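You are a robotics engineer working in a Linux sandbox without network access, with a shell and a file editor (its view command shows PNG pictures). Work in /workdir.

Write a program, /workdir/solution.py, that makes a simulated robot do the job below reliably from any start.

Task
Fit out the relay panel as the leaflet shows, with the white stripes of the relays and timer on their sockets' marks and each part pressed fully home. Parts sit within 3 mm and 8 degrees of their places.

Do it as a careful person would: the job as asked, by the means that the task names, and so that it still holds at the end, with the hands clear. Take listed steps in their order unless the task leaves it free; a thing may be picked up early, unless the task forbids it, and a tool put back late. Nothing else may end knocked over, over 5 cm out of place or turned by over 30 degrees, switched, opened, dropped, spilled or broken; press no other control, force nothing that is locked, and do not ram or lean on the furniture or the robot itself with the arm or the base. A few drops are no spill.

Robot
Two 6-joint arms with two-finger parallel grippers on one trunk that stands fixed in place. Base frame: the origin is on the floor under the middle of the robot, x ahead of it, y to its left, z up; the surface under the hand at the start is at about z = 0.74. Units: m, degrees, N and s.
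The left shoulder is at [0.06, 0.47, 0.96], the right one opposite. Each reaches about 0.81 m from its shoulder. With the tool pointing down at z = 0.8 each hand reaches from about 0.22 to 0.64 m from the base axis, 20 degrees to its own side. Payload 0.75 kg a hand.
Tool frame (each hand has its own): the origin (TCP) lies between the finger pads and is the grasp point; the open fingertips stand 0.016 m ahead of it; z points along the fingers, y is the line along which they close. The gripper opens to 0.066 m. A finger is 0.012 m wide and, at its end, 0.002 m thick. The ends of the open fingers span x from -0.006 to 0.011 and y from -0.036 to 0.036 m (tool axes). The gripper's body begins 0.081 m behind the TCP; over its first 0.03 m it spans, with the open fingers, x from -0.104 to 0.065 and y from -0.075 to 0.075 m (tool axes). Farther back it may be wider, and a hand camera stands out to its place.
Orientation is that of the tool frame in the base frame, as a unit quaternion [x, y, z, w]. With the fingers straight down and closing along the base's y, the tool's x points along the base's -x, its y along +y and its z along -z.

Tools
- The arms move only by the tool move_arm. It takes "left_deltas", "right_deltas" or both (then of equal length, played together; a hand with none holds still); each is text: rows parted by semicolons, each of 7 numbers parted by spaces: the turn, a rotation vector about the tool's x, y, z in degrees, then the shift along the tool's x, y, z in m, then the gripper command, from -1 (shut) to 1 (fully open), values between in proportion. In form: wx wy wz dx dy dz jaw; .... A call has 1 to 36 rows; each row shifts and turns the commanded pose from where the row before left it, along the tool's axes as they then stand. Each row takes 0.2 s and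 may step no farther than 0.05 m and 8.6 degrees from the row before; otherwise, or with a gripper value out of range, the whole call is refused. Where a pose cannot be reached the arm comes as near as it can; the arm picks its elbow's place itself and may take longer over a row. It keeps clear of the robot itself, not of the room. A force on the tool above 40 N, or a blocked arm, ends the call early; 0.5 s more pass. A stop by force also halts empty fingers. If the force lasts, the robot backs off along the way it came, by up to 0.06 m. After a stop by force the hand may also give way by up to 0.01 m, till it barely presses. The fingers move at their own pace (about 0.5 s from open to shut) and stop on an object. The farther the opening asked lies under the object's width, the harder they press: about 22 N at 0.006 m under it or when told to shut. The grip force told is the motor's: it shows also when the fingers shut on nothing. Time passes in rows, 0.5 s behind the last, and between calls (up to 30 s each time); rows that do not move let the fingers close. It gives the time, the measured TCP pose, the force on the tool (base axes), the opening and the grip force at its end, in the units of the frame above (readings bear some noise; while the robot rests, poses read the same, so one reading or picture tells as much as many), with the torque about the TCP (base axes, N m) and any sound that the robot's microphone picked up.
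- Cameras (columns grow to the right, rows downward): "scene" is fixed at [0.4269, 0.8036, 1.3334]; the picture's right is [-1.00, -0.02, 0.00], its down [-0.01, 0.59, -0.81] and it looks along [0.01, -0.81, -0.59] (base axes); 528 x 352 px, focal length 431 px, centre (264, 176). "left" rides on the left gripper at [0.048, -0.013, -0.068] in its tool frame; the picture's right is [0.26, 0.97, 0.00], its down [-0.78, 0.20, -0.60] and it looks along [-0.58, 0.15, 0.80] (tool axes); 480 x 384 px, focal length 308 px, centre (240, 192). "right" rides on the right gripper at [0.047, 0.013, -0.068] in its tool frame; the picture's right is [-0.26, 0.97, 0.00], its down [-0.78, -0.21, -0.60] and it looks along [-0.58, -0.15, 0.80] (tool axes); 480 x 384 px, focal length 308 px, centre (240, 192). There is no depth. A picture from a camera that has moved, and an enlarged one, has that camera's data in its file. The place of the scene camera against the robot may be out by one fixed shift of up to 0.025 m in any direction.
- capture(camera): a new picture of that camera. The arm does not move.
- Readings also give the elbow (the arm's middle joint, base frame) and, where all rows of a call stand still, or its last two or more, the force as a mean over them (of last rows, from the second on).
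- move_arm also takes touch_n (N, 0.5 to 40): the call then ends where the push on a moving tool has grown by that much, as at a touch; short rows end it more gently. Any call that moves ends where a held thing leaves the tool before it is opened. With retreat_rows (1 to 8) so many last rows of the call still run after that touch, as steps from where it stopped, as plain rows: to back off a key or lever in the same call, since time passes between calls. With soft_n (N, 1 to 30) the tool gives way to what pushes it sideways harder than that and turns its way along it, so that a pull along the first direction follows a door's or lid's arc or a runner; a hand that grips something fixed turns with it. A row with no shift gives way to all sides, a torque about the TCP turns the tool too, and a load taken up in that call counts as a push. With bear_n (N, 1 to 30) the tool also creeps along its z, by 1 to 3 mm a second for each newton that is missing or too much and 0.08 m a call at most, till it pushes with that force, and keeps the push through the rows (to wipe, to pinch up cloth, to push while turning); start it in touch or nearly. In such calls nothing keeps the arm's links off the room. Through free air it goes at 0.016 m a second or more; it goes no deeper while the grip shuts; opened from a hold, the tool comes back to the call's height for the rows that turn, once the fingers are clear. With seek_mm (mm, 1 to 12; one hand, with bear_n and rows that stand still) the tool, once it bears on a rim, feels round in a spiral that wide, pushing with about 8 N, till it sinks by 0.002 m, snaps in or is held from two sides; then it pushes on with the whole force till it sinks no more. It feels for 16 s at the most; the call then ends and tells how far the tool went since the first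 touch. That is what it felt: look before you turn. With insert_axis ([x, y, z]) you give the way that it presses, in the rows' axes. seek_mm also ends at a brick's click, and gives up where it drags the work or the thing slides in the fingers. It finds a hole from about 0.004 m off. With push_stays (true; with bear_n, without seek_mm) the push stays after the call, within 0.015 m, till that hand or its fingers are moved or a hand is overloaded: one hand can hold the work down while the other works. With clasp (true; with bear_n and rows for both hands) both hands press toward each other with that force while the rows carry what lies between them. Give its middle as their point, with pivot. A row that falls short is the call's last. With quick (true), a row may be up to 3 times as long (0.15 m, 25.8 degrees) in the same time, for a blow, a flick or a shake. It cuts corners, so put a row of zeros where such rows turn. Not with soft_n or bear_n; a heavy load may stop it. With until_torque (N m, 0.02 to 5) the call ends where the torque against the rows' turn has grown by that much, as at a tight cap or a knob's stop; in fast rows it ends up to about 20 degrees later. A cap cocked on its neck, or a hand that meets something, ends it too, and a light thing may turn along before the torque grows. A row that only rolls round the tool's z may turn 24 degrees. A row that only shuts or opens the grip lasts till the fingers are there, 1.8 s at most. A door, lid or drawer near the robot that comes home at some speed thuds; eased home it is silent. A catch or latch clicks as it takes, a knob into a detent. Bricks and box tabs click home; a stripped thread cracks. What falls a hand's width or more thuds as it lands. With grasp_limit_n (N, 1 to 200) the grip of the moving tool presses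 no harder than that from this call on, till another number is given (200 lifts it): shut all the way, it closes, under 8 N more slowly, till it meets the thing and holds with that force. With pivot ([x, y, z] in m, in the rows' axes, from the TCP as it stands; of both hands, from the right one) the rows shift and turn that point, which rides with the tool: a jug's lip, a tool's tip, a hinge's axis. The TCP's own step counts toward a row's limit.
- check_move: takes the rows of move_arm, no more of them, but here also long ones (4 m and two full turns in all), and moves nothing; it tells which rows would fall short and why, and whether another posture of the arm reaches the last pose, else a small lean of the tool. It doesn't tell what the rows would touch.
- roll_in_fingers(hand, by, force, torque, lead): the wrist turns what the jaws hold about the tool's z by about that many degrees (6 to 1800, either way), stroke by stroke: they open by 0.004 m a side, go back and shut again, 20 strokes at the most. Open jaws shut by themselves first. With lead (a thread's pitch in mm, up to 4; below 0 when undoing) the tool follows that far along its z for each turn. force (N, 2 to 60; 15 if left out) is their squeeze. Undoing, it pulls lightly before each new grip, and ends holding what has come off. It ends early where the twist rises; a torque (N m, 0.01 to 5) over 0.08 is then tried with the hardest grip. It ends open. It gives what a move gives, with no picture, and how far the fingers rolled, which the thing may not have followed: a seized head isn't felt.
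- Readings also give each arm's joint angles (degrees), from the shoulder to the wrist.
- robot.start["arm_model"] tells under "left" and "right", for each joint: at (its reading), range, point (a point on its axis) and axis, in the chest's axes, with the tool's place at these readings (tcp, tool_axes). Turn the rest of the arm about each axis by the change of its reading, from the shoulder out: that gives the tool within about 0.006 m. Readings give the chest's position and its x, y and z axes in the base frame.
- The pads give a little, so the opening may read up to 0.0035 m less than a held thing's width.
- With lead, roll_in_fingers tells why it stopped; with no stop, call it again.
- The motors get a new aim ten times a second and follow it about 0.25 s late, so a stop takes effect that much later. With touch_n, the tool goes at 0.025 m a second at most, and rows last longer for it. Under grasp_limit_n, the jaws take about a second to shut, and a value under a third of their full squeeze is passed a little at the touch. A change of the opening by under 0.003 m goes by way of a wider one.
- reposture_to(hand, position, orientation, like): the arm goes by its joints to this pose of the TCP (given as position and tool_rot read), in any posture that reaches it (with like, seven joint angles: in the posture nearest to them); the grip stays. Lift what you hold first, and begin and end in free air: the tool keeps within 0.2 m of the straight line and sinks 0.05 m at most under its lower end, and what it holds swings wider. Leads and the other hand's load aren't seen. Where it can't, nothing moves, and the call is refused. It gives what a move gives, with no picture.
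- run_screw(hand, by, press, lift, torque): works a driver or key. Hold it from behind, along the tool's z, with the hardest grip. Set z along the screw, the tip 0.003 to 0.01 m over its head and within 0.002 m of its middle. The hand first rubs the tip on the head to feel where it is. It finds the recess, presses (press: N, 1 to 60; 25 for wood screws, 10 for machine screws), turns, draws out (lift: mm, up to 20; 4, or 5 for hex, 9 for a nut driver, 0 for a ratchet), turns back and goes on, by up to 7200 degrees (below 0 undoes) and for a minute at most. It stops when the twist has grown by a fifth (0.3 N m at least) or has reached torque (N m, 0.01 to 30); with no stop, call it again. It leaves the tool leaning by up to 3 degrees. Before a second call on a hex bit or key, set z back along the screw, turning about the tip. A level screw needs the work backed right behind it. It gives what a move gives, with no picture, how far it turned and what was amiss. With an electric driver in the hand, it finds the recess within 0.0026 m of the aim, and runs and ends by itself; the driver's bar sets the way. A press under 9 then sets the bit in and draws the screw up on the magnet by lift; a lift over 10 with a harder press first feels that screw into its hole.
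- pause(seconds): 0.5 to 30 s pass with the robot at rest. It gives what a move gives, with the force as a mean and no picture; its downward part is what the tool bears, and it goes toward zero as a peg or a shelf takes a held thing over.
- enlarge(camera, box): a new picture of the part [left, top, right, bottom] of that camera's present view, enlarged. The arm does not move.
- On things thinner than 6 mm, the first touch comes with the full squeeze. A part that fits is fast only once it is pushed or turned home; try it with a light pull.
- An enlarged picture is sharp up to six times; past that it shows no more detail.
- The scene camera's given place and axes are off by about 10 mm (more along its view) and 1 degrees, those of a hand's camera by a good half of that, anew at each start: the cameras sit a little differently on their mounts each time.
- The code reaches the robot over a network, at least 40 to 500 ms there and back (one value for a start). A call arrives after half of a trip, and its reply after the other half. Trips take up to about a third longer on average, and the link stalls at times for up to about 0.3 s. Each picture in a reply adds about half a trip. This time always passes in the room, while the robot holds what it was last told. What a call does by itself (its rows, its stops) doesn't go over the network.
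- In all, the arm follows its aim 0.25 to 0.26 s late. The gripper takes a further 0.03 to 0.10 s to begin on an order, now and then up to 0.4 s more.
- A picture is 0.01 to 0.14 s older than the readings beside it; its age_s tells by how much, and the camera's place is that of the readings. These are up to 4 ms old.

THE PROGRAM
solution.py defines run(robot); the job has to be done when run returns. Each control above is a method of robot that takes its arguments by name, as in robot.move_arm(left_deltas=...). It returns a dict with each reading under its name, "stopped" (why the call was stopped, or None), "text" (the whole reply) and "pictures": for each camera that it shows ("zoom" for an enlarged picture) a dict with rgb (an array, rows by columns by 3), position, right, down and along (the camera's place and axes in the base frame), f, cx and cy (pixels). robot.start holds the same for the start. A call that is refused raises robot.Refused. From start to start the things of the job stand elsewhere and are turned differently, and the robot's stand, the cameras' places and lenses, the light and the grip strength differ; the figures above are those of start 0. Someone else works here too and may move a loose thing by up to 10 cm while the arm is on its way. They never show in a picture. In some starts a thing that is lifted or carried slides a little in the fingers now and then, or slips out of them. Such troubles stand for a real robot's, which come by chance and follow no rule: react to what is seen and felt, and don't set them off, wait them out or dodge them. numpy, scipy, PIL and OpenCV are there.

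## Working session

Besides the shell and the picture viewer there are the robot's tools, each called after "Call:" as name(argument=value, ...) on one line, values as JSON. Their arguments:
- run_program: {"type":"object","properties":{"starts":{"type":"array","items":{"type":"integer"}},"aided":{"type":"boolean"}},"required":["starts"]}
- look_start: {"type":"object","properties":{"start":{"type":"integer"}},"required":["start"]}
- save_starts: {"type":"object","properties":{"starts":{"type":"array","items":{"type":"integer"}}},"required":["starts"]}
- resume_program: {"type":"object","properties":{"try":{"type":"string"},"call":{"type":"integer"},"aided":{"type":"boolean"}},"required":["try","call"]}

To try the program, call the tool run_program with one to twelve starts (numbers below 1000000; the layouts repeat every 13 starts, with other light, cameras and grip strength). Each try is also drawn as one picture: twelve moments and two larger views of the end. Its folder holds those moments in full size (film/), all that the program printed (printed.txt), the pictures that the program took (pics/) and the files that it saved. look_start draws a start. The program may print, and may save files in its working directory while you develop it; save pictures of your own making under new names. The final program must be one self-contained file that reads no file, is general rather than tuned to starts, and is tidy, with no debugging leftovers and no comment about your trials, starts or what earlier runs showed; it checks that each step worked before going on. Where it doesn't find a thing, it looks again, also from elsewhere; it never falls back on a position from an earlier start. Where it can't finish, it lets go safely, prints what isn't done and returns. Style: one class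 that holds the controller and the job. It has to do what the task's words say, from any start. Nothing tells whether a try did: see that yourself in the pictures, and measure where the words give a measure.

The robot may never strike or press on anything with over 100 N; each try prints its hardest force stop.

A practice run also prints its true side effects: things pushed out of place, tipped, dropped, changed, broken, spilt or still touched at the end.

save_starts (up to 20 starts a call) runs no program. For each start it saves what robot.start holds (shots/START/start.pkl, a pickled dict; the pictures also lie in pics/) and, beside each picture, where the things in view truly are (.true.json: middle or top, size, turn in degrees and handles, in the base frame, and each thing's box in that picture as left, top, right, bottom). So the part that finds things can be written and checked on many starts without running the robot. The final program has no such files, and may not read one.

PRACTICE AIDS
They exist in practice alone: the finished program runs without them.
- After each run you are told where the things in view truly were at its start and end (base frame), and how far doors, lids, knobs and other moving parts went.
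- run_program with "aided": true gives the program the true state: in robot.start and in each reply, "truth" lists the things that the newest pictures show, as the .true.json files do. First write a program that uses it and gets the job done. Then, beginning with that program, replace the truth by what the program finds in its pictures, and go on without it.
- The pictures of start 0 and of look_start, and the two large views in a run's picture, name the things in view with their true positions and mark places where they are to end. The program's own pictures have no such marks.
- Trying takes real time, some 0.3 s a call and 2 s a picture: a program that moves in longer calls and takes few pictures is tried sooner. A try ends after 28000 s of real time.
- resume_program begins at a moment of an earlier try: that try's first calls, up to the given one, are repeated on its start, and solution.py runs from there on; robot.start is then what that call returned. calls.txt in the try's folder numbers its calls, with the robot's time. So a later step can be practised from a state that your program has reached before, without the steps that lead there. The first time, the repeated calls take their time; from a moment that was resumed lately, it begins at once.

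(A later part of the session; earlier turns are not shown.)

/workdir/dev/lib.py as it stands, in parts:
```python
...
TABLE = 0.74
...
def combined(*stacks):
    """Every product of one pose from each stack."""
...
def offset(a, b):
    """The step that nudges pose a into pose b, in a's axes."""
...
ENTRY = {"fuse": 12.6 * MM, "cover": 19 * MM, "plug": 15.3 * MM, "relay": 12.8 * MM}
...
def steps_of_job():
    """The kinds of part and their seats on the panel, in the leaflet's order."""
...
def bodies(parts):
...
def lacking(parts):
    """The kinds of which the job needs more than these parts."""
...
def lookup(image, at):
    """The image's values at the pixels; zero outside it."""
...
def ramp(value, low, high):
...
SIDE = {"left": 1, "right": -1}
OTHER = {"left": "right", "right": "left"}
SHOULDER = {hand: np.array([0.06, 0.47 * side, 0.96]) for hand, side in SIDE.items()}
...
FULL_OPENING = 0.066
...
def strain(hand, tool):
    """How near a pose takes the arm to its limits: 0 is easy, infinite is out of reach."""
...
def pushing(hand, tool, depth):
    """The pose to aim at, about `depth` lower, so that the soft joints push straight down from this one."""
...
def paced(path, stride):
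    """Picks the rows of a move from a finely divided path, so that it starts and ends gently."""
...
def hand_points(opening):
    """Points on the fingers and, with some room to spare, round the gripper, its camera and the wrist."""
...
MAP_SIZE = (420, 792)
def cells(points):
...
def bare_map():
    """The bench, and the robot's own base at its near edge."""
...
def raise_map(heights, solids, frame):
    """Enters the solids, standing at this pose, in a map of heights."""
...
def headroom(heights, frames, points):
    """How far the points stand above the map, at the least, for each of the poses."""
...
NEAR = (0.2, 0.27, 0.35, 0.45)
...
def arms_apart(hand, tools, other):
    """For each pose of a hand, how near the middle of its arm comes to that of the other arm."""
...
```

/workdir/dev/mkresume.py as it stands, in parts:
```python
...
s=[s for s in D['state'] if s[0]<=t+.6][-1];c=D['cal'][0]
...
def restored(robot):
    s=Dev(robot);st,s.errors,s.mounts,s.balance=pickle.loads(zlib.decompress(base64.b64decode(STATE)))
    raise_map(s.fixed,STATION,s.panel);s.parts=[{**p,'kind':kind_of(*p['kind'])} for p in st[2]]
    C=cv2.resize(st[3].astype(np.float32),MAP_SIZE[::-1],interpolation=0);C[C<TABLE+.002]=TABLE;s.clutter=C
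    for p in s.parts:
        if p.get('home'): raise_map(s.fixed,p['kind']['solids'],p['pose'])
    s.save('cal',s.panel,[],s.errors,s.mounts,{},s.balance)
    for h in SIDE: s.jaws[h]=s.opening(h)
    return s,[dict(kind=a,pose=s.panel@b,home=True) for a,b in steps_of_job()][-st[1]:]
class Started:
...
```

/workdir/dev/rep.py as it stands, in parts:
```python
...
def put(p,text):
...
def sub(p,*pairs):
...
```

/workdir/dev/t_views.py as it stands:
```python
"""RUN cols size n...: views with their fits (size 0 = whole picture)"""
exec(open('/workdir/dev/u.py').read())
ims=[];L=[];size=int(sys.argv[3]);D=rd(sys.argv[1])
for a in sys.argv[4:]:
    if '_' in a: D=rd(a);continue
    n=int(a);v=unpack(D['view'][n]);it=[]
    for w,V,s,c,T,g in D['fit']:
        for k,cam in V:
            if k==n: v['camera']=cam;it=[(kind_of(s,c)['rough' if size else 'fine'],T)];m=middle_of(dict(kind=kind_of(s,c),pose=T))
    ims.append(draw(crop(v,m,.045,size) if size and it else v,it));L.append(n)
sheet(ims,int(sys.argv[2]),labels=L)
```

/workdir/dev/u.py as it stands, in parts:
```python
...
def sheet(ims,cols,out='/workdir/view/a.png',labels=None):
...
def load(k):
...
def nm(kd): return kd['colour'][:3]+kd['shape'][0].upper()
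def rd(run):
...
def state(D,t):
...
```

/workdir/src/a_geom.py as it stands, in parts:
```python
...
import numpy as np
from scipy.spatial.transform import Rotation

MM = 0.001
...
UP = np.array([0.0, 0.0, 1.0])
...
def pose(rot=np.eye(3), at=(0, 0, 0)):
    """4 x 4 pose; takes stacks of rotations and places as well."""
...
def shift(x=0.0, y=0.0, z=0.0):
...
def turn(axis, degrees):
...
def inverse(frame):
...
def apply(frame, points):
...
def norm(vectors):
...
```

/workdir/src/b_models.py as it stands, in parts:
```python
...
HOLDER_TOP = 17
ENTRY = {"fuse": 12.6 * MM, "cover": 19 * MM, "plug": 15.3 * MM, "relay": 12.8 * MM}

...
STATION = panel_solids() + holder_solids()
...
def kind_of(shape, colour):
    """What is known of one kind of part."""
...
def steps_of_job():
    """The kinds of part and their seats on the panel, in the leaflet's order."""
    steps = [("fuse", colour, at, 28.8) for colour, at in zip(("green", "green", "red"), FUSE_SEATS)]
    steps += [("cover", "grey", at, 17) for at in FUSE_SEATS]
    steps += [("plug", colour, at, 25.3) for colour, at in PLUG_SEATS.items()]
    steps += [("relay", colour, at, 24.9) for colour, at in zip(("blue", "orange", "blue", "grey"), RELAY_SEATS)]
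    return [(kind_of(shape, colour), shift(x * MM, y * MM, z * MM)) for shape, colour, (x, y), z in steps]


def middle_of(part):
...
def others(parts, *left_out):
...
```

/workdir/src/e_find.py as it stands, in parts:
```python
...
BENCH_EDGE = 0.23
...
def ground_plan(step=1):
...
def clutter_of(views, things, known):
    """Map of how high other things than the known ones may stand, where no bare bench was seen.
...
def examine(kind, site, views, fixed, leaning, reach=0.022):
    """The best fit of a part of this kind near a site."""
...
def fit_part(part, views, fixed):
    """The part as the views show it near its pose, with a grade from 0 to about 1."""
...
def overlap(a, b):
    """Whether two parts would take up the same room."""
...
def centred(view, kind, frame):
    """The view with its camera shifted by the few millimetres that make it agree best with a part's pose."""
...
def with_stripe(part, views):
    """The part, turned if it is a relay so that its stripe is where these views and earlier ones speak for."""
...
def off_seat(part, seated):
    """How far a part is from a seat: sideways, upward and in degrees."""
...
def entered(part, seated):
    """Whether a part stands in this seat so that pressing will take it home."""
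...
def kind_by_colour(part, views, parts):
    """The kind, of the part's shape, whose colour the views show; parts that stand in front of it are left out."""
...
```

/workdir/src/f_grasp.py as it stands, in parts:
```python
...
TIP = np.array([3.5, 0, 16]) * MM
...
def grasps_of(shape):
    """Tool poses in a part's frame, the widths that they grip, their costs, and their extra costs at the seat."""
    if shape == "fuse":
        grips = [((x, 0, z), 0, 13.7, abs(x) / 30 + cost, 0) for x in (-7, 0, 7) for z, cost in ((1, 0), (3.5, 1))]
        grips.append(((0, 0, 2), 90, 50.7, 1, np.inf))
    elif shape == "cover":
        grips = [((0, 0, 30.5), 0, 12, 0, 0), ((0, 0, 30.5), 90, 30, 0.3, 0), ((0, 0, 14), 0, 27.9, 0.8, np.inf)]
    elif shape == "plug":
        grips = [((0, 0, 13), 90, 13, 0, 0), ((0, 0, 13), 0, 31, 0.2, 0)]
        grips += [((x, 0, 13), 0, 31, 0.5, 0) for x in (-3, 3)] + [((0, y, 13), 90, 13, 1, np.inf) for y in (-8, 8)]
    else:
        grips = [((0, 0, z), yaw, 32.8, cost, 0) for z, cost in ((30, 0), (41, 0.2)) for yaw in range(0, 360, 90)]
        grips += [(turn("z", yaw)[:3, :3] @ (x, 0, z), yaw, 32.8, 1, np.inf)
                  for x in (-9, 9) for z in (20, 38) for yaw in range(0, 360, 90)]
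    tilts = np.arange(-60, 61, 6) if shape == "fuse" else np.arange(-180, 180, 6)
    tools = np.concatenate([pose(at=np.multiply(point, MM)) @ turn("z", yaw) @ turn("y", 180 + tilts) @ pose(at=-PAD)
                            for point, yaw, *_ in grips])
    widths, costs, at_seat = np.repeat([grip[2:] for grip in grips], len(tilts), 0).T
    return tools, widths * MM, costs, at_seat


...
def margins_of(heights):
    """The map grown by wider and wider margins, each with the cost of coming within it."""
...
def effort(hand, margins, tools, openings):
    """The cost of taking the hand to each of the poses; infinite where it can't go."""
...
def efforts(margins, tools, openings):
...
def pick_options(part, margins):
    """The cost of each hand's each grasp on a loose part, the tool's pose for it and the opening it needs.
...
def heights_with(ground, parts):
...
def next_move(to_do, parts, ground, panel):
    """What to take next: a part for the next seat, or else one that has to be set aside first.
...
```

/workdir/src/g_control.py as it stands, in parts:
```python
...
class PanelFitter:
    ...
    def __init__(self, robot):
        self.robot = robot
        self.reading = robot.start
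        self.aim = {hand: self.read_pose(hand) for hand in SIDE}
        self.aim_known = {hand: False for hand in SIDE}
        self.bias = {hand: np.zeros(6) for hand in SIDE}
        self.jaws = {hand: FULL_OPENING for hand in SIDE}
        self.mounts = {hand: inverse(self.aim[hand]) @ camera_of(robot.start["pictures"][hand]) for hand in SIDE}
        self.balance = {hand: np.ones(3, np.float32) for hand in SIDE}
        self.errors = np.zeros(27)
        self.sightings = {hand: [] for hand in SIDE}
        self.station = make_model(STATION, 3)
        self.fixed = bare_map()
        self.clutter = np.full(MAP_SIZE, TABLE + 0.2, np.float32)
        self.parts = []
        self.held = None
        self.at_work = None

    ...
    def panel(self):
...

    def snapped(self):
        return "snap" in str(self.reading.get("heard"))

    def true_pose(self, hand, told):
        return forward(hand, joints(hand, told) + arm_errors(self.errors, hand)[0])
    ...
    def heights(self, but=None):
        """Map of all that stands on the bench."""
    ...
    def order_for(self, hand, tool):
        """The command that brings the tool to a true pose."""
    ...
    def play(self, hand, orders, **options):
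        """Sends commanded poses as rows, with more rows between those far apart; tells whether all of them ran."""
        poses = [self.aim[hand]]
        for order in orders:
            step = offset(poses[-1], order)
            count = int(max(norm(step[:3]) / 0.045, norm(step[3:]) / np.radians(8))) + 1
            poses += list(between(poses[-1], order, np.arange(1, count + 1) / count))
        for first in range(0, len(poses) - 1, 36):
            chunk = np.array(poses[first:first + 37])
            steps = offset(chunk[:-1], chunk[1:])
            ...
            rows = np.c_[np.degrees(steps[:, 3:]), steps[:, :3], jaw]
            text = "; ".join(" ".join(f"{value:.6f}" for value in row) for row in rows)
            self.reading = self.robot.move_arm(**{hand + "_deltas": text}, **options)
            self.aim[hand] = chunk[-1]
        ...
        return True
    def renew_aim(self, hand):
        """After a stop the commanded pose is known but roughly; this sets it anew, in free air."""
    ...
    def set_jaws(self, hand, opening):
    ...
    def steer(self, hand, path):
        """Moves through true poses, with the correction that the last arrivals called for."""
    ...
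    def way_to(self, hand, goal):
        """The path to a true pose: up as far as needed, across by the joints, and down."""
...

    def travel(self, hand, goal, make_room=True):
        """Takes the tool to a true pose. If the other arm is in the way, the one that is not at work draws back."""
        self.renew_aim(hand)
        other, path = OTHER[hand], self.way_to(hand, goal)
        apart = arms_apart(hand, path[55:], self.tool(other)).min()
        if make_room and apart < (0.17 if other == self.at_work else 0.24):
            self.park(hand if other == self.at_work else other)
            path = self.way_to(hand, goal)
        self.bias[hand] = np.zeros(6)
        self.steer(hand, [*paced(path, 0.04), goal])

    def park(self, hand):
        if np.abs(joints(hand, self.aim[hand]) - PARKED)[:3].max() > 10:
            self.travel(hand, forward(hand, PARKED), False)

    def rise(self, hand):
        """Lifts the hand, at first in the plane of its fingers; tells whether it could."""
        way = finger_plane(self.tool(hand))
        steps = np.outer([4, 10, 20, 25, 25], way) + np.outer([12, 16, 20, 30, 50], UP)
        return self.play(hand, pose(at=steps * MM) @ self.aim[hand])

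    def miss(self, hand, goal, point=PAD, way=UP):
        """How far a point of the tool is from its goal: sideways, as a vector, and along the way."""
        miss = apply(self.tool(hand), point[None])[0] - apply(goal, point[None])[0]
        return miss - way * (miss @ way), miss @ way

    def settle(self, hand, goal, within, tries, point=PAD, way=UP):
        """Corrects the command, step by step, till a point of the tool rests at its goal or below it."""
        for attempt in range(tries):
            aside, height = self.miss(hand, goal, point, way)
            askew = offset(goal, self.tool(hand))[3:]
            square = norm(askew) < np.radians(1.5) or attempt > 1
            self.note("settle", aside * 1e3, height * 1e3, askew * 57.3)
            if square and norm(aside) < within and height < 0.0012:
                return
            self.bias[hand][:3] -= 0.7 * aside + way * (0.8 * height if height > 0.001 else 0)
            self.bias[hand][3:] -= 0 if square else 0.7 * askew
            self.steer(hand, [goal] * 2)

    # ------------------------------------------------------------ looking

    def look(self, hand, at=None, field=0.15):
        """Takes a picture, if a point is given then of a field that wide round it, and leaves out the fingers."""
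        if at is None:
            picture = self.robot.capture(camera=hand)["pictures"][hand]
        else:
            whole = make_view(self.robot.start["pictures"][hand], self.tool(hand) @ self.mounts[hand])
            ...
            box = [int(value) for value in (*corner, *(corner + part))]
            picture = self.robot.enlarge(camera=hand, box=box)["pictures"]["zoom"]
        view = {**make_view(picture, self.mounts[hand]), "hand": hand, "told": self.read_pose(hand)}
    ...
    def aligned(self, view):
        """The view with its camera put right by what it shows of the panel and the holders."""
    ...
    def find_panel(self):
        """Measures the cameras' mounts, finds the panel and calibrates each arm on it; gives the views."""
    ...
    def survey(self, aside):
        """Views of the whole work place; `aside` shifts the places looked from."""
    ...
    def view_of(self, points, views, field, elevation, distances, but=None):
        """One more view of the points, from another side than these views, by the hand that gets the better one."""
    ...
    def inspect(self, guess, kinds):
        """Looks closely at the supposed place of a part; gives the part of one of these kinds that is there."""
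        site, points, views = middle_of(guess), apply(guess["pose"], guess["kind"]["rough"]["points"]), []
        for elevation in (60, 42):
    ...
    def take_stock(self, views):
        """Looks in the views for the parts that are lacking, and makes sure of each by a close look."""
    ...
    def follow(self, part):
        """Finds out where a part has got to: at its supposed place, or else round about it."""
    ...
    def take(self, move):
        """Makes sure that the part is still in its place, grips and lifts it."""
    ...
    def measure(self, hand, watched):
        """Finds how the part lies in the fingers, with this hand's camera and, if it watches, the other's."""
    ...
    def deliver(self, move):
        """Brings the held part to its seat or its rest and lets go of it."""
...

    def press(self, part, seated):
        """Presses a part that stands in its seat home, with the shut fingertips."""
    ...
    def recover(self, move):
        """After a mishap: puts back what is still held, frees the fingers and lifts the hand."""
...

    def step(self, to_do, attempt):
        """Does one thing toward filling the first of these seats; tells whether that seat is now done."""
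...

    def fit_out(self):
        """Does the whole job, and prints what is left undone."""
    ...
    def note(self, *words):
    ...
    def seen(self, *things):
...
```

```bash
cd /workdir && grep -v aligned runs/023_start68/log.txt | awk '($1>=456 && $1<=552)||($1>=663 && $1<=736)' | cut -c1-150; python3 dev/t_views.py 023_start68 4 0 $(grep -e "^46[0-9] hover" -e "^6[67][0-9] hover" -e "^70[0-9] hover" -e "^54[0-9] hover" runs/023_start68/log.txt | sed 's/.*hover \[\([0-9]*\)\].*/\1/')
```

```text
456 inspect [64, 65] greF g 1.16 o 0.82 from greF 0.91 1.16 2 moved [ 0.3 0.5 -0.5] 2 err [ 0.1 -0.3 -1.8] tilt 2 0 yaw 90.00 -89 
456 off seat 1.38 -0.59 0.12 True
456 ==== MOVE green fuse 0.32 left [387. 121.6 747.8] call 165 cpu 83 real 440
462 hover [66] greF g 0.83 o 0.69 moved [-0.8 -2. 0. ] 0 err [ 0. -1.6 0.8] tilt 0 0 yaw 51.00 51 
465 settle [0.4 0.1 0. ] 2.16 [-0. -0.1 -0.1]
466 settle [0.3 0.4 0. ] 0.36 [-0. -0.1 -0.1]
468 settle [ 0.5 -0. 0. ] 1.05 [ 0. -0.1 -0.1]
470 shut 0.00 13.70 [ 0.3 -0.2 0.2] 16.80
470 MISHAP the jaws didn't shut on the part as they should
485 inspect [67, 68] greF g 0.06 o 0.36 from greF 0.83 0.02 3 moved [-6.8 22.6 17.3] 118 err [ -2. -33. 18.1] tilt 59 89 yaw 173.00 -44 
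523 pass False 8 ['greenfuse']
523 pass True 3 ['greenfuse']
523 pass False 16 ['greenfuse']
537 inspect [74, 75] greF g 0.87 o 0.81 from greF 0.54 0.87 2 moved [-3.1 -0.4 1.2] 2 err [-0.9 -0.3 0.5] tilt 59 6 yaw 173.00 -6 
537 pass True 6 []
537 ==== MOVE green fuse 0.32 left [381.3 176.9 747.5] call 198 cpu 89 real 502
547 hover [76] greF g 0.87 o 0.71 moved [ 0.1 -0.8 -0.6] 0 err [-0.8 -1.1 -0.1] tilt 59 6 yaw 173.00 -6 
549 settle [ 0.7 -0.9 -0. ] 2.58 [0.2 0.2 0.1]
550 settle [ 0.6 -0.8 -0. ] 0.48 [0.3 0.4 0.2]
552 settle [ 0.1 -0.8 -0. ] 0.35 [0.3 0.4 0.2]
663 inspect [88, 89] redF g 1.24 o 0.84 from redF 0.99 1.24 2 moved [-0.7 -0. 1. ] 6 err [-0.3 -0.2 -0.8] tilt 13 5 yaw -90.00 90 
663 off seat 0.79 0.37 0.19 True
663 ==== MOVE grey cover 1.08 left [ 296.2 -127.3 756.7] call 259 cpu 92 real 591
673 hover [90] greC g 1.27 o 0.77 moved [-0.3 -1.3 -0.1] 0 err [ 0.6 -2.8 -1.4] tilt 0 0 yaw 164.00 163 
675 settle [-1.3 2.6 -0. ] -0.42 [-0.3 -0.4 -0. ]
676 settle [-0.6 1. -0. ] -1.01 [-0.2 -0.2 0. ]
679 settle [-0.9 1. -0. ] 0.52 [-0.6 -0.6 -0.2]
680 shut 27.00 12.00 [ 1.5 -0.6 -0.6] 21.80
680 MISHAP the jaws didn't shut on the part as they should
701 inspect [91, 92] greC g 1.23 o 0.80 from greC 1.27 1.23 2 moved [-0.4 -1.6 2.3] 0 err [ 0.6 -2.2 1. ] tilt 0 0 yaw 164.00 164 
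701 ==== MOVE grey cover 1.18 left [ 295.8 -129. 759. ] call 276 cpu 93 real 614
704 hover [93] greC g 1.23 o 0.78 moved [ 0.2 -0.2 0.4] 0 err [ 0.8 -2.4 1.4] tilt 0 0 yaw 164.00 164 
707 settle [-0.1 2.1 0. ] 1.06 [0.1 0.5 0. ]
708 settle [ 0.4 1.1 -0. ] -2.05 [ 0.2 0.4 -0. ]
710 settle [ 1. -0.6 -0. ] 1.53 [-0.1 0.1 0.1]
711 settle [ 1. -0.9 -0. ] 0.22 [-0.1 -0. 0. ]
713 shut 27.00 12.00 [0.8 0.7 1.3] 21.50
713 MISHAP the jaws didn't shut on the part as they should
734 inspect [94, 95] greC g 1.22 o 0.79 from greC 1.23 1.22 2 moved [-1.3 0.7 0.1] 1 err [ 0.4 -1.5 1.1] tilt 0 0 yaw 166.00 165 
734 ==== MOVE grey cover 3.56 right [ 408. -297.5 757.1] call 293 cpu 95 real 634
```

```bash
cd /workdir/dev && python3 - <<'E'
from rep import *
sub('b_models.py','at, 25.3) for colour, at in PLUG','at, 26.3) for colour, at in PLUG','at, 24.9) for colour','at, 25.3) for colour','"plug": 15.3 * MM, "relay": 12.8 * MM','"plug": 14.5 * MM, "relay": 12.5 * MM', 'at, 28.8) for','at, 29) for')
sub('f_grasp.py','((0, 0, 30.5), 0, 12, 0, 0), ((0, 0, 30.5), 90, 30, 0.3, 0)','((0, 0, 32), 0, 12, 0, 0), ((0, 0, 32), 90, 30, 0.3, 0)')
put('f_grasp.py','''
def fingertip_poses(point, heading, tilts):
    """Poses that put the shut fingertips on a point: for each tilt, from all sides."""
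    return pose(at=point) @ turn("z", heading + np.arange(0, 360, 15)) @ turn("y", 180 + tilts)[:, None] @ pose(at=-TIP)


def press_plan(part, margins):
    """The hand and the pose with which the shut fingertips best press on the middle of a part's top."""
    top = middle_of(part) + UP * (part["kind"]["fine"]["corners"][:, 2].max() - part["kind"]["middle"][2])
    heading = np.degrees(np.arctan2(part["pose"][1, 0], part["pose"][0, 0]))
    tools = fingertip_poses(top, heading, np.arange(-60, 61, 5)).reshape(-1, 4, 4)
    costs = efforts(margins, tools, 0)
    hand, best = np.unravel_index(costs.argmin(), costs.shape)
    if costs[hand, best] == np.inf:
        raise RuntimeError("no finger reaches the part's top")
    return list(SIDE)[hand], tools[best]


def routes(tolls):
    """For each cell of a grid, the cost of the cheapest way to it from the middle one."""
    costs = np.full(tolls.shape, np.inf)
    costs[len(tolls) // 2, len(tolls) // 2] = 0
    for _ in range(2 * len(tolls)):
        costs = np.minimum(costs, ndimage.grey_erosion(costs, structure=-np.hypot(*np.mgrid[-1:2, -1:2])) + tolls)
    return costs


def drag_plan(part, heights):
    """The hand and the poses with which a fingertip best drags a part, by its top, to where a grasp reaches it."""
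    margins, points = margins_of(heights), apply(part["pose"], part["kind"]["rough"]["points"])
    moves = shift(*np.mgrid[-20:21, -20:21] * 0.007)
    placed = apply(moves, points)
    rubbing = (placed[..., 2] < lookup(margins[2][0], cells(placed)) - 3 * MM).sum(-1)
    free = rubbing <= rubbing[20, 20] * ramp(norm(moves[..., :3, 3]), 0.03, 0.01)
    free &= placed[..., 0].min(-1) >= min(points[:, 0].min(), BENCH_EDGE + 0.03)
    own = ndimage.grey_erosion(heights_with(np.zeros(MAP_SIZE, np.float32), [part]), 3)
    spot = np.unravel_index((own - 0.4 * norm(ground_plan() - ground_plan()[own > 0].mean(0))).argmax(), MAP_SIZE)
    tools = fingertip_poses(np.r_[ground_plan()[spot], own[spot] + MM], 0, np.array([-55, -48, -38, -20, 0, 30, 44, 52]))
    ways = []
    for hand, costs in zip(SIDE, efforts(margins, tools, 0)):
        for tool in tools[np.arange(len(tools)), costs.argmin(1)][costs.min(1) < np.inf]:
            tolls = np.full(free.shape, np.inf)
            tolls[free] = effort(hand, margins, moves[free] @ tool, 0)
            ways.append((hand, tool, routes(tolls)))
    lengths = np.min([costs for *_, costs in ways] + [np.full(free.shape, np.inf)], 0)
    goals = np.argwhere((lengths < np.inf) & (norm(moves[..., :3, 3]) > 0.015))
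    if not len(goals):
        raise RuntimeError("no grasp and no fingertip reaches the part")

    def worth(goal):
        there = {"kind": part["kind"], "pose": moves[goal] @ part["pose"]}
        reach = min(norm(middle_of(there) - SHOULDER[hand]) for hand in SIDE)
        return min(pick_options(there, margins)[0].min(), 30 * reach) + 0.03 * lengths[goal]

    trail = [min(map(tuple, goals[np.random.default_rng(0).permutation(len(goals))[:50]]), key=worth)]
    hand, tool, costs = min(ways, key=lambda way: way[2][trail[0]])
    while costs[trail[-1]] > 0:
        row, column = trail[-1]
        around = np.pad(costs, 1, constant_values=np.inf)[row:row + 3, column:column + 3]
        trail.append(tuple(np.add(trail[-1], divmod(around.argmin(), 3)) - 1))
    return hand, np.array([moves[cell] for cell in trail[::-1]]) @ tool
''')
E
head -22 ../src/a_geom.py; sed -i 's/^from scipy.spatial.transform import Rotation/from scipy import ndimage\nfrom scipy.spatial.transform import Rotation/' ../src/a_geom.py
cat > t_a.py <<'E'
from u import *
tl=lambda T:np.degrees(np.arccos(-T[2,2]))
def go(p,parts,G):
  for i in range(3):
    H=heights_with(G,others(parts,p));c=pick_options(p,margins_of(H))[0].min();print('pick',c)
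    if c<8: break
    t=time.time();h,path=drag_plan(p,H);print(h,tl(path[0]),len(path),(path[::3,:3,3]*1e3).round().tolist(),path[-1,:3,3],time.time()-t)
    p['pose']=path[-1]@inverse(path[0])@p['pose']
D=rd('023_start67');todo,parts,C=state(D,1573);p=[p for p in parts if not p.get('home')][0]
go(p,parts,np.maximum(D['fx'],C))
P,parts=pickle.load(open('sv/40.parts','rb'));parts=[dict(kind=kind_of(a,b),pose=c) for a,b,c in parts];fx=raise_map(bare_map(),STATION,P);C=np.load('sv/40.npy')
p=[p for p in parts if nm(p['kind'])=='yelP'][0];p['pose']=shift(z=.003)@p['pose']
go(p,parts,np.maximum(fx,C))
E
python3 t_a.py
```

```text
"""Fits out the relay panel: fuses, fuse covers, link plugs, then relays and timer.

Things are found by fitting simple solid models to the hand cameras' pictures.
The panel itself serves as the target on which the arms are calibrated.
Lengths are in metres, but the models are written in millimetres.
"""
import contextlib
import functools

import cv2
import numpy as np
from scipy.spatial.transform import Rotation

MM = 0.001
TABLE = 0.74
UP = np.array([0.0, 0.0, 1.0])


# ---------------------------------------------------------------- poses

def pose(rot=np.eye(3), at=(0, 0, 0)):
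    """4 x 4 pose; takes stacks of rotations and places as well."""
pick infTraceback (most recent call last):
  File "/workdir/dev/t_a.py", line 10, in <module>
    go(p,parts,np.maximum(D['fx'],C))
    ~~^^^^^^^^^^^^^^^^^^^^^^^^^^^^^^^
  File "/workdir/dev/t_a.py", line 7, in go
    t=time.time();h,path=drag_plan(p,H);print(h,tl(path[0]),len(path),(path[::3,:3,3]*1e3).round().tolist(),path[-1,:3,3],time.time()-t)
                         ~~~~~~~~~^^^^^
  File "/workdir/src/f_grasp.py", line 248, in drag_plan
    raise RuntimeError("no grasp and no fingertip reaches the part")
RuntimeError: no grasp and no fingertip reaches the part
```

```bash
cd /workdir/dev && cat >> u.py <<'E'
def hmap(H,box=(.2,.9,-.6,.6),top=.12,k=1):
    a,b=cells(np.array([[box[0],box[2]],[box[1],box[3]]])).astype(int);h=H[a[1]:b[1],a[0]:b[0]][::-1,::-1]
    im=cv2.applyColorMap((((h-TABLE)/top).clip(0,1)**.6*255).astype(np.uint8),cv2.COLORMAP_TURBO)[...,::-1]
    return cv2.resize(im,None,fx=k,fy=k,interpolation=0)
E
cat > t_b.py <<'E'
from u import *
ims=[]
for r,t in(('023_start67',1573),('023_start68',400),('023_start70',430),('022_start56',420)):
    D=rd(r);todo,parts,C=state(D,t);ims.append(hmap(heights_with(np.maximum(D['fx'],C),parts)))
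sheet(ims,2)
E
python3 t_b.py
```

```text
(no output)
```

View /workdir/view/a.png

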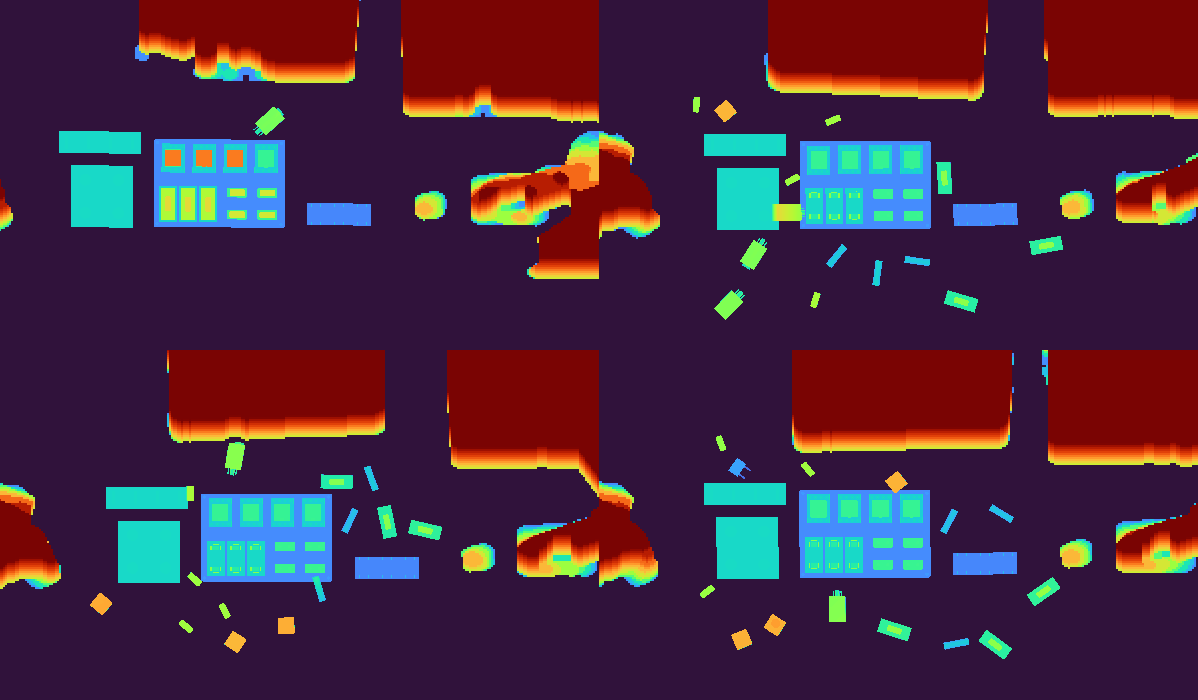

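```bash
cd /workdir/dev && python3 - <<'E'
from rep import *
sub('f_grasp.py','''    spot = np.unravel_index((own - 0.4 * norm(ground_plan() - ground_plan()[own > 0].mean(0))).argmax(), MAP_SIZE)
    tools = fingertip_poses(np.r_[ground_plan()[spot], own[spot] + MM], 0, np.array([-55, -48, -38, -20, 0, 30, 44, 52]))
    ways = []
    for hand, costs in zip(SIDE, efforts(margins, tools, 0)):
''','''    top = np.c_[ground_plan()[own > 0], own[own > 0] + MM]
    top = top[top[:, 2] > np.median(top[:, 2]) - MM]
    top = top[np.argsort(norm(top - top.mean(0)))[::len(top) // 14 + 1]]
    tools = np.hstack([fingertip_poses(spot, 5 * k, np.arange(-56, 57, 7)) for k, spot in enumerate(top)])
    ways = []
    for hand, costs in zip(SIDE, efforts(margins, tools, 0) + np.linspace(0, 2, tools.shape[1])):
''')
E
python3 t_a.py 2>&1 | tail -8
```

```text
    go(p,parts,np.maximum(D['fx'],C))
    ~~^^^^^^^^^^^^^^^^^^^^^^^^^^^^^^^
  File "/workdir/dev/t_a.py", line 7, in go
    t=time.time();h,path=drag_plan(p,H);print(h,tl(path[0]),len(path),(path[::3,:3,3]*1e3).round().tolist(),path[-1,:3,3],time.time()-t)
                         ~~~~~~~~~^^^^^
  File "/workdir/src/f_grasp.py", line 250, in drag_plan
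    raise RuntimeError("no grasp and no fingertip reaches the part")
RuntimeError: no grasp and no fingertip reaches the part
```

```bash
cd /workdir/dev && cat > t_b.py <<'E'
from u import *
D=rd('023_start67');todo,parts,C=state(D,1573);p=[p for p in parts if not p.get('home')][0]
H=heights_with(np.maximum(D['fx'],C),others(parts,p));M=margins_of(H)
for z in (10,25,45):
    sp=apply(p['pose'],np.array([[0,0,z*MM]]))[0];sp[2]=TABLE+.034
    T=pose(at=sp)@combined(turn('z',np.arange(-90,30,5)),turn('y',180-np.arange(20,72,4)),turn('z',np.arange(0,360,30)))@pose(at=-TIP)
    ok=np.isfinite(strain('left',T));hr=headroom(H,T[ok],hand_points(0));i=np.argsort(-hr)[:6]
    print(z,ok.sum(),hr[i]*1e3,[(lambda a:(-90+5*int(a[0]),20+4*int(a[1]),30*int(a[2])))(np.unravel_index(k,(24,13,12))) for k in np.flatnonzero(ok)[i]])
E
python3 t_b.py; sed -i 's/^go(p,parts,np.maximum(D/#&/' t_a.py; python3 t_a.py 2>&1 | tail
```

```text
10 1183 [16.29  0.94  0.58  0.38 -0.47 -0.6 ] [(5, 48, 270), (0, 44, 270), (5, 52, 330), (-30, 32, 210), (-10, 40, 90), (-5, 44, 0)]
25 873 [-0.22 -4.72 -5.71 -5.86 -5.86 -5.88] [(-15, 40, 240), (0, 52, 240), (-15, 44, 90), (-10, 48, 0), (-5, 48, 0), (-15, 44, 240)]
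45 512 [ 6.93  5.05  5.05 -0.08 -1.98 -1.98] [(-20, 48, 90), (-15, 52, 0), (-20, 52, 0), (-15, 52, 90), (-15, 56, 0), (-20, 56, 0)]
pick inf
left 34.999999999999986 8 [[632.0, 98.0, 769.0], [653.0, 112.0, 769.0], [674.0, 133.0, 769.0]] [0.68 0.14 0.77] 0.2440483570098877
pick 6.8213849099363735
```

```bash
cd /workdir/dev && python3 - <<'E'
from rep import *
sub('f_grasp.py','permutation(len(goals))[:50]','permutation(len(goals))[:120]')
sub('g_control.py','''        self.parts = []
''','''        self.seats = []
        self.parts = []
        self.snaps = 0
''','''    def snapped(self):
        return "snap" in str(self.reading.get("heard"))

''','''    def listened(self, reply):
        """Counts the snap of a part going home, if a reply tells of one, and passes the reply on."""
        self.snaps += "snap" in str(reply.get("heard"))
        return reply

''','self.reading = self.robot.move_arm(**{hand + "_deltas": text}, **options)','self.reading = self.listened(self.robot.move_arm(**{hand + "_deltas": text}, **options))',
'''            picture = self.robot.capture(camera=hand)["pictures"][hand]
        else:''','''            picture = self.listened(self.robot.capture(camera=hand))["pictures"][hand]
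        else:''','picture = self.robot.enlarge(camera=hand, box=box)["pictures"]["zoom"]','picture = self.listened(self.robot.enlarge(camera=hand, box=box))["pictures"]["zoom"]',
'''    def press(self, part, seated):''','''    def poise(self, hand, touch):
        pass

    def drag(self, part):
        pass

    def press(self, part, seated):''','''    def step(self, to_do, attempt):''','''    def is_home(self, part, seated):
        pass

    def step(self, to_do, attempt):''','''    def fit_out(self):''','''    def work(self, to_do):
        pass

    def fit_out(self):''')
put('g_control.py','''
    def travel(self, hand, goal, make_room=True):
        """Takes the tool to a true pose. If the other arm is in the way, the one that is not at work draws back."""
        other = OTHER[hand]
        apart = arms_apart(hand, self.way_to(hand, goal)[55:], self.tool(other)).min()
        if make_room and apart < (0.17 if other == self.at_work else 0.24):
            self.park(hand if other == self.at_work else other)
        self.bias[hand] = np.zeros(6)
        for _ in range(3):
            self.renew_aim(hand)
            path = paced(self.way_to(hand, goal), 0.025 if self.held and hand == self.at_work else 0.04)
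            if self.play(hand, self.order_for(hand, np.array([*path, goal]))):
                return
            if self.reading["stopped"]:
                break
        raise RuntimeError(self.reading["stopped"] or "the arm fell short")

    def inspect(self, guess, kinds):
        """Looks closely at the supposed place of a part; gives the part that is there, of one of these kinds' shapes."""
        site, points, views = middle_of(guess), apply(guess["pose"], guess["kind"]["rough"]["points"]), []
        for elevation in (60, 42):
            views += self.view_of(points[::len(points) // 20], views, 0.15, elevation, NEAR, guess)
        if not views:
            return None
        known = others(self.parts, guess)
        for fit in (fit_in_seat(seated, views) for seated in self.seats if entered(guess, seated)):
            self.seen("in seat", fit, views, guess)
            if fit["grade"] > 0.55 and fit["outline"] > 0.7 and kind_by_colour(fit, views, known) is fit["kind"]:
                return fit
        best = best_fit(guess, kinds, views, self.fixed, known)
        self.seen("inspect", best, views, guess)
        if best["grade"] < 0.4 or best["outline"] < 0.66:
            return None
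        while "stripe" in best and best["stripe"][0] - best["stripe"][1:].max() < 0.5 and len(views) in (2, 3):
            top = apply(best["pose"], np.array([(x, y, 0.054) for x in (-0.012, 0.012) for y in (-0.012, 0.012)]))
            more = self.view_of(top, views, 0.15, 30, NEAR)
            if not more:
                break
            views += more
            best = with_stripe(best, [centred(more[0], best["kind"], best["pose"])])
            self.note("  more", best["stripe"])
        return best

    def map_bench(self, views):
        """Finds the parts and the other things on the bench in views of the whole of it."""
        def clutter():
            return clutter_of(views, [(STATION, self.panel)] + bodies(self.parts), heights_with(self.fixed, self.parts))

        self.clutter = clutter()
        self.take_stock(views)
        self.clutter = clutter()

    def insert(self, hand, target, watched):
        """Feels the held part into its hole and, at its seat, pushes it home; tells whether it has entered."""
        part, snaps = self.held, self.snaps
        self.measure(hand, watched)
        above = shift(z=ENTRY[part["kind"]["shape"]] + 0.008) @ target["pose"]
        self.settle(hand, above @ inverse(part["in_hand"]), 0.0012, 4, part["in_hand"][:3, 3])
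        self.note("pre", offset(target["pose"], self.tool(hand) @ part["in_hand"]) * U)
        self.play(hand, [self.aim[hand]] * 3, bear_n=18 if target["home"] else 5, seek_mm=4,
                  insert_axis=(-self.tool(hand)[2, :3]).tolist())
        self.note("seek", self.snaps > snaps, offset(target["pose"], self.tool(hand) @ part["in_hand"]) * U)
        if self.snaps > snaps:
            part["in_hand"] = inverse(self.tool(hand)) @ target["pose"]
        else:
            self.measure(hand, watched)
            if not entered(part, target):
                return False
        if target["home"] and (self.snaps == snaps or part["kind"]["shape"] in ("plug", "relay")):
            self.push(hand, target["pose"] @ inverse(part["in_hand"]), 19)
        part["snapped"] = self.snaps > snaps
        return True

    def push(self, hand, goal, most):
        """Pushes straight down toward a pose, with up to `most` newtons, and eases off again."""
        drift = np.zeros(3)
        for depth in np.arange(4, 80, 5) * MM:
            aside, height = self.miss(hand, goal)
            drift -= 0.4 * aside
            order = self.order_for(hand, pose(at=drift) @ pushing(hand, shift(z=height) @ goal, depth))
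            ran = self.play(hand, [order] * 2)
            self.note("  push", depth * 1e3, aside[:2] * 1e3, height * 1e3, self.reading[hand + "_wrist_force"], False)
            if not ran or height < -0.004 or self.reading[hand + "_wrist_force"][2] > most:
                break
        self.bias[hand] = np.zeros(6)
        self.play(hand, [self.order_for(hand, self.tool(hand))] * 2)

    def poise(self, hand, touch):
        """Brings the shut fingertips to rest just over a pose; gives that pose as put right by sight of the panel."""
        self.at_work = hand
        self.travel(hand, shift(z=0.04 + max(-headroom(self.heights(), touch, hand_points(FULL_OPENING)), 0)) @ touch)
        self.set_jaws(hand, 0)
        view = self.look(hand)
        touch = view["camera"] @ inverse(self.aligned(view)["camera"]) @ touch
        self.steer(hand, shift(z=np.array([40, 32, 22, 14, 9, 9]) * MM) @ touch)
        self.settle(hand, shift(z=0.009) @ touch, 0.0012, 4, TIP)
        return touch

    def drag(self, part):
        """Drags a part that no grasp reaches to a better place, with the shut fingertips on its top."""
        hand, path = drag_plan(part, self.heights(part))
        self.note("drag", hand, path[0, :3, 3] * 1e3, path[-1, :3, 3] * 1e3)
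        path = self.poise(hand, path[0]) @ inverse(path[0]) @ path
        start = self.tool(hand)[:3, 3]
        for goal in path[:0:-3][::-1]:
            way = np.outer(np.r_[np.zeros(6), np.linspace(0, 1, 9), 1], -self.miss(hand, goal, TIP)[0])
            self.play(hand, pose(at=way) @ self.aim[hand], bear_n=2, insert_axis=(-self.tool(hand)[2, :3]).tolist())
            self.note("  dragged", (self.tool(hand) - goal)[:3, 3] * 1e3, self.reading[hand + "_wrist_force"])
            if self.reading["stopped"] or norm(self.miss(hand, goal, TIP)[0]) > 0.012:
                break
        part["pose"] = pose(at=(self.tool(hand)[:3, 3] - start) * [1, 1, 0]) @ part["pose"]
        self.rise(hand)

    def press(self, part, seated):
        """Presses a part that stands in its seat home, with the shut fingertips."""
        hand, goal = press_plan(seated, margins_of(self.heights(part)))
        touch, snaps = self.poise(hand, pose(at=middle_of(part) - middle_of(seated)) @ goal), self.snaps
        self.steer(hand, shift(z=np.array([6, 4, 3, 3]) * MM) @ touch)
        self.push(hand, pose(at=middle_of(seated) - middle_of(part)) @ touch, 23)
        part["snapped"] = part.get("snapped") or self.snaps > snaps
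        self.rise(hand)

    def is_home(self, part, seated):
        """Whether a part that has entered its seat is right down in it, by sight and by its snap or by pressing."""
        _, height, degrees = off_seat(part, seated)
        self.note("off seat", _ * 1e3, height * 1e3, degrees, part.get("snapped"))
        if part.get("presses"):
            return degrees < 7 and height < (0.002 if part.get("snapped") else 0.0014)
        return degrees < 7 and height < 0.001 and part.get("snapped")

    def step(self, to_do, attempt):
        """Does one thing toward filling the first of these seats; tells whether that seat is now done."""
        seated, move = to_do[0], None
        loose = [part for part in self.parts if part["kind"] is seated["kind"] and not part.get("home")]
        if not loose:
            self.map_bench(self.survey(0.03 * (attempt % 3 - 1)))
            return False
        part = next((part for part in loose if entered(part, seated)), None)
        if part and self.is_home(part, seated):
            part.update(seated)
            raise_map(self.fixed, part["kind"]["solids"], part["pose"])
            return True
        try:
            if part and part.get("presses", 0) < 3:
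                part["presses"] = part.get("presses", 0) + 1
                self.press(part, seated)
            else:
                move = next_move(to_do, self.parts, np.maximum(self.fixed, self.clutter), self.panel)
                part = move["part"]
                self.note("==== MOVE", part["kind"]["colour"], part["kind"]["shape"], move["cost"], move.get("hand"), middle_of(part))
                part.update(moves=part.get("moves", 0) + 1, presses=0, snapped=False)
                if move["cost"] == np.inf:
                    self.drag(part)
                else:
                    self.at_work = move["hand"]
                    self.take(move)
                    self.deliver(move)
                part["failed"] = []
        except RuntimeError as mishap:
            print(f"{part['kind']['colour']} {part['kind']['shape']}: {mishap}")
            self.note("MISHAP", mishap)
            if move and "tool" in move:
                part.setdefault("failed", []).append(move["tool"])
            self.recover(move)
        self.at_work = None
        self.follow(part)
        return False

    def work(self, to_do):
        """Fills these seats, one after the other."""
        for index in range(len(to_do)):
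            for attempt in range(14):
                with contextlib.suppress(RuntimeError):
                    if self.step(to_do[index:], attempt):
                        break

    def fit_out(self):
        """Does the whole job, and prints what is left undone."""
        try:
            self.map_bench(self.find_panel())
            self.seats = [{"kind": kind, "pose": self.panel @ seat, "home": True} for kind, seat in steps_of_job()]
            if lacking(self.parts):
                self.map_bench(self.survey(0.03))
            self.work(self.seats)
        except (RuntimeError, self.robot.Refused) as trouble:
            print("Stopped:", trouble)
        for hand in SIDE:
            with contextlib.suppress(RuntimeError, self.robot.Refused):
                self.park(hand)
        names = [f"{kind['colour']} {kind['shape']}" for kind in lacking([one for one in self.parts if one.get("home")])]
        print("Not fitted: " + ", ".join(names) if names else "All parts are fitted.")
''')
put('e_find.py','''
def best_fit(guess, kinds, views, fixed, known):
    """The part that best explains close views of a guessed one: that one, or else one of these kinds near it."""
    site, first = middle_of(guess), fit_part(guess, views, fixed)
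    best = {**first, "grade": first["grade"] + 0.04}
    for leaning in (False, True):
        doubtful = best["grade"] < 0.8 or best["outline"] < 0.77
        for kind in kinds:
            if doubtful or (kind is guess["kind"] and not leaning):
                fit = examine(kind, site, views, fixed, leaning, 0.025)
                if fit["grade"] > best["grade"] and not any(overlap(fit, part) for part in known):
                    best = fit
    kind = kind_by_colour(best, views, known)
    if kind is best["kind"]:
        return best
    fits = [fit_part({**best, "kind": kind}, views, fixed)]
    fits += [examine(kind, middle_of(best), views, fixed, leaning) for leaning in (False, True)]
    best = max(fits, key=lambda fit: fit["grade"])
    return {**best, "grade": 0} if any(overlap(best, part) for part in known) else best
''')
sub('g_control.py','''        site, points, views = middle_of(guess), apply(guess["pose"], guess["kind"]["rough"]["points"]), []''','''        points, views = apply(guess["pose"], guess["kind"]["rough"]["points"]), []''')
sub('/workdir/dev/mkresume.py',"    return s,[dict(kind=a,pose=s.panel@b,home=True) for a,b in steps_of_job()][-st[1]:]","    s.seats=[dict(kind=a,pose=s.panel@b,home=True) for a,b in steps_of_job()];return s,s.seats[-st[1]:]")
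E
cd .. && python3 dev/build.py dev/x_base.py
```

```text
(no output)
```

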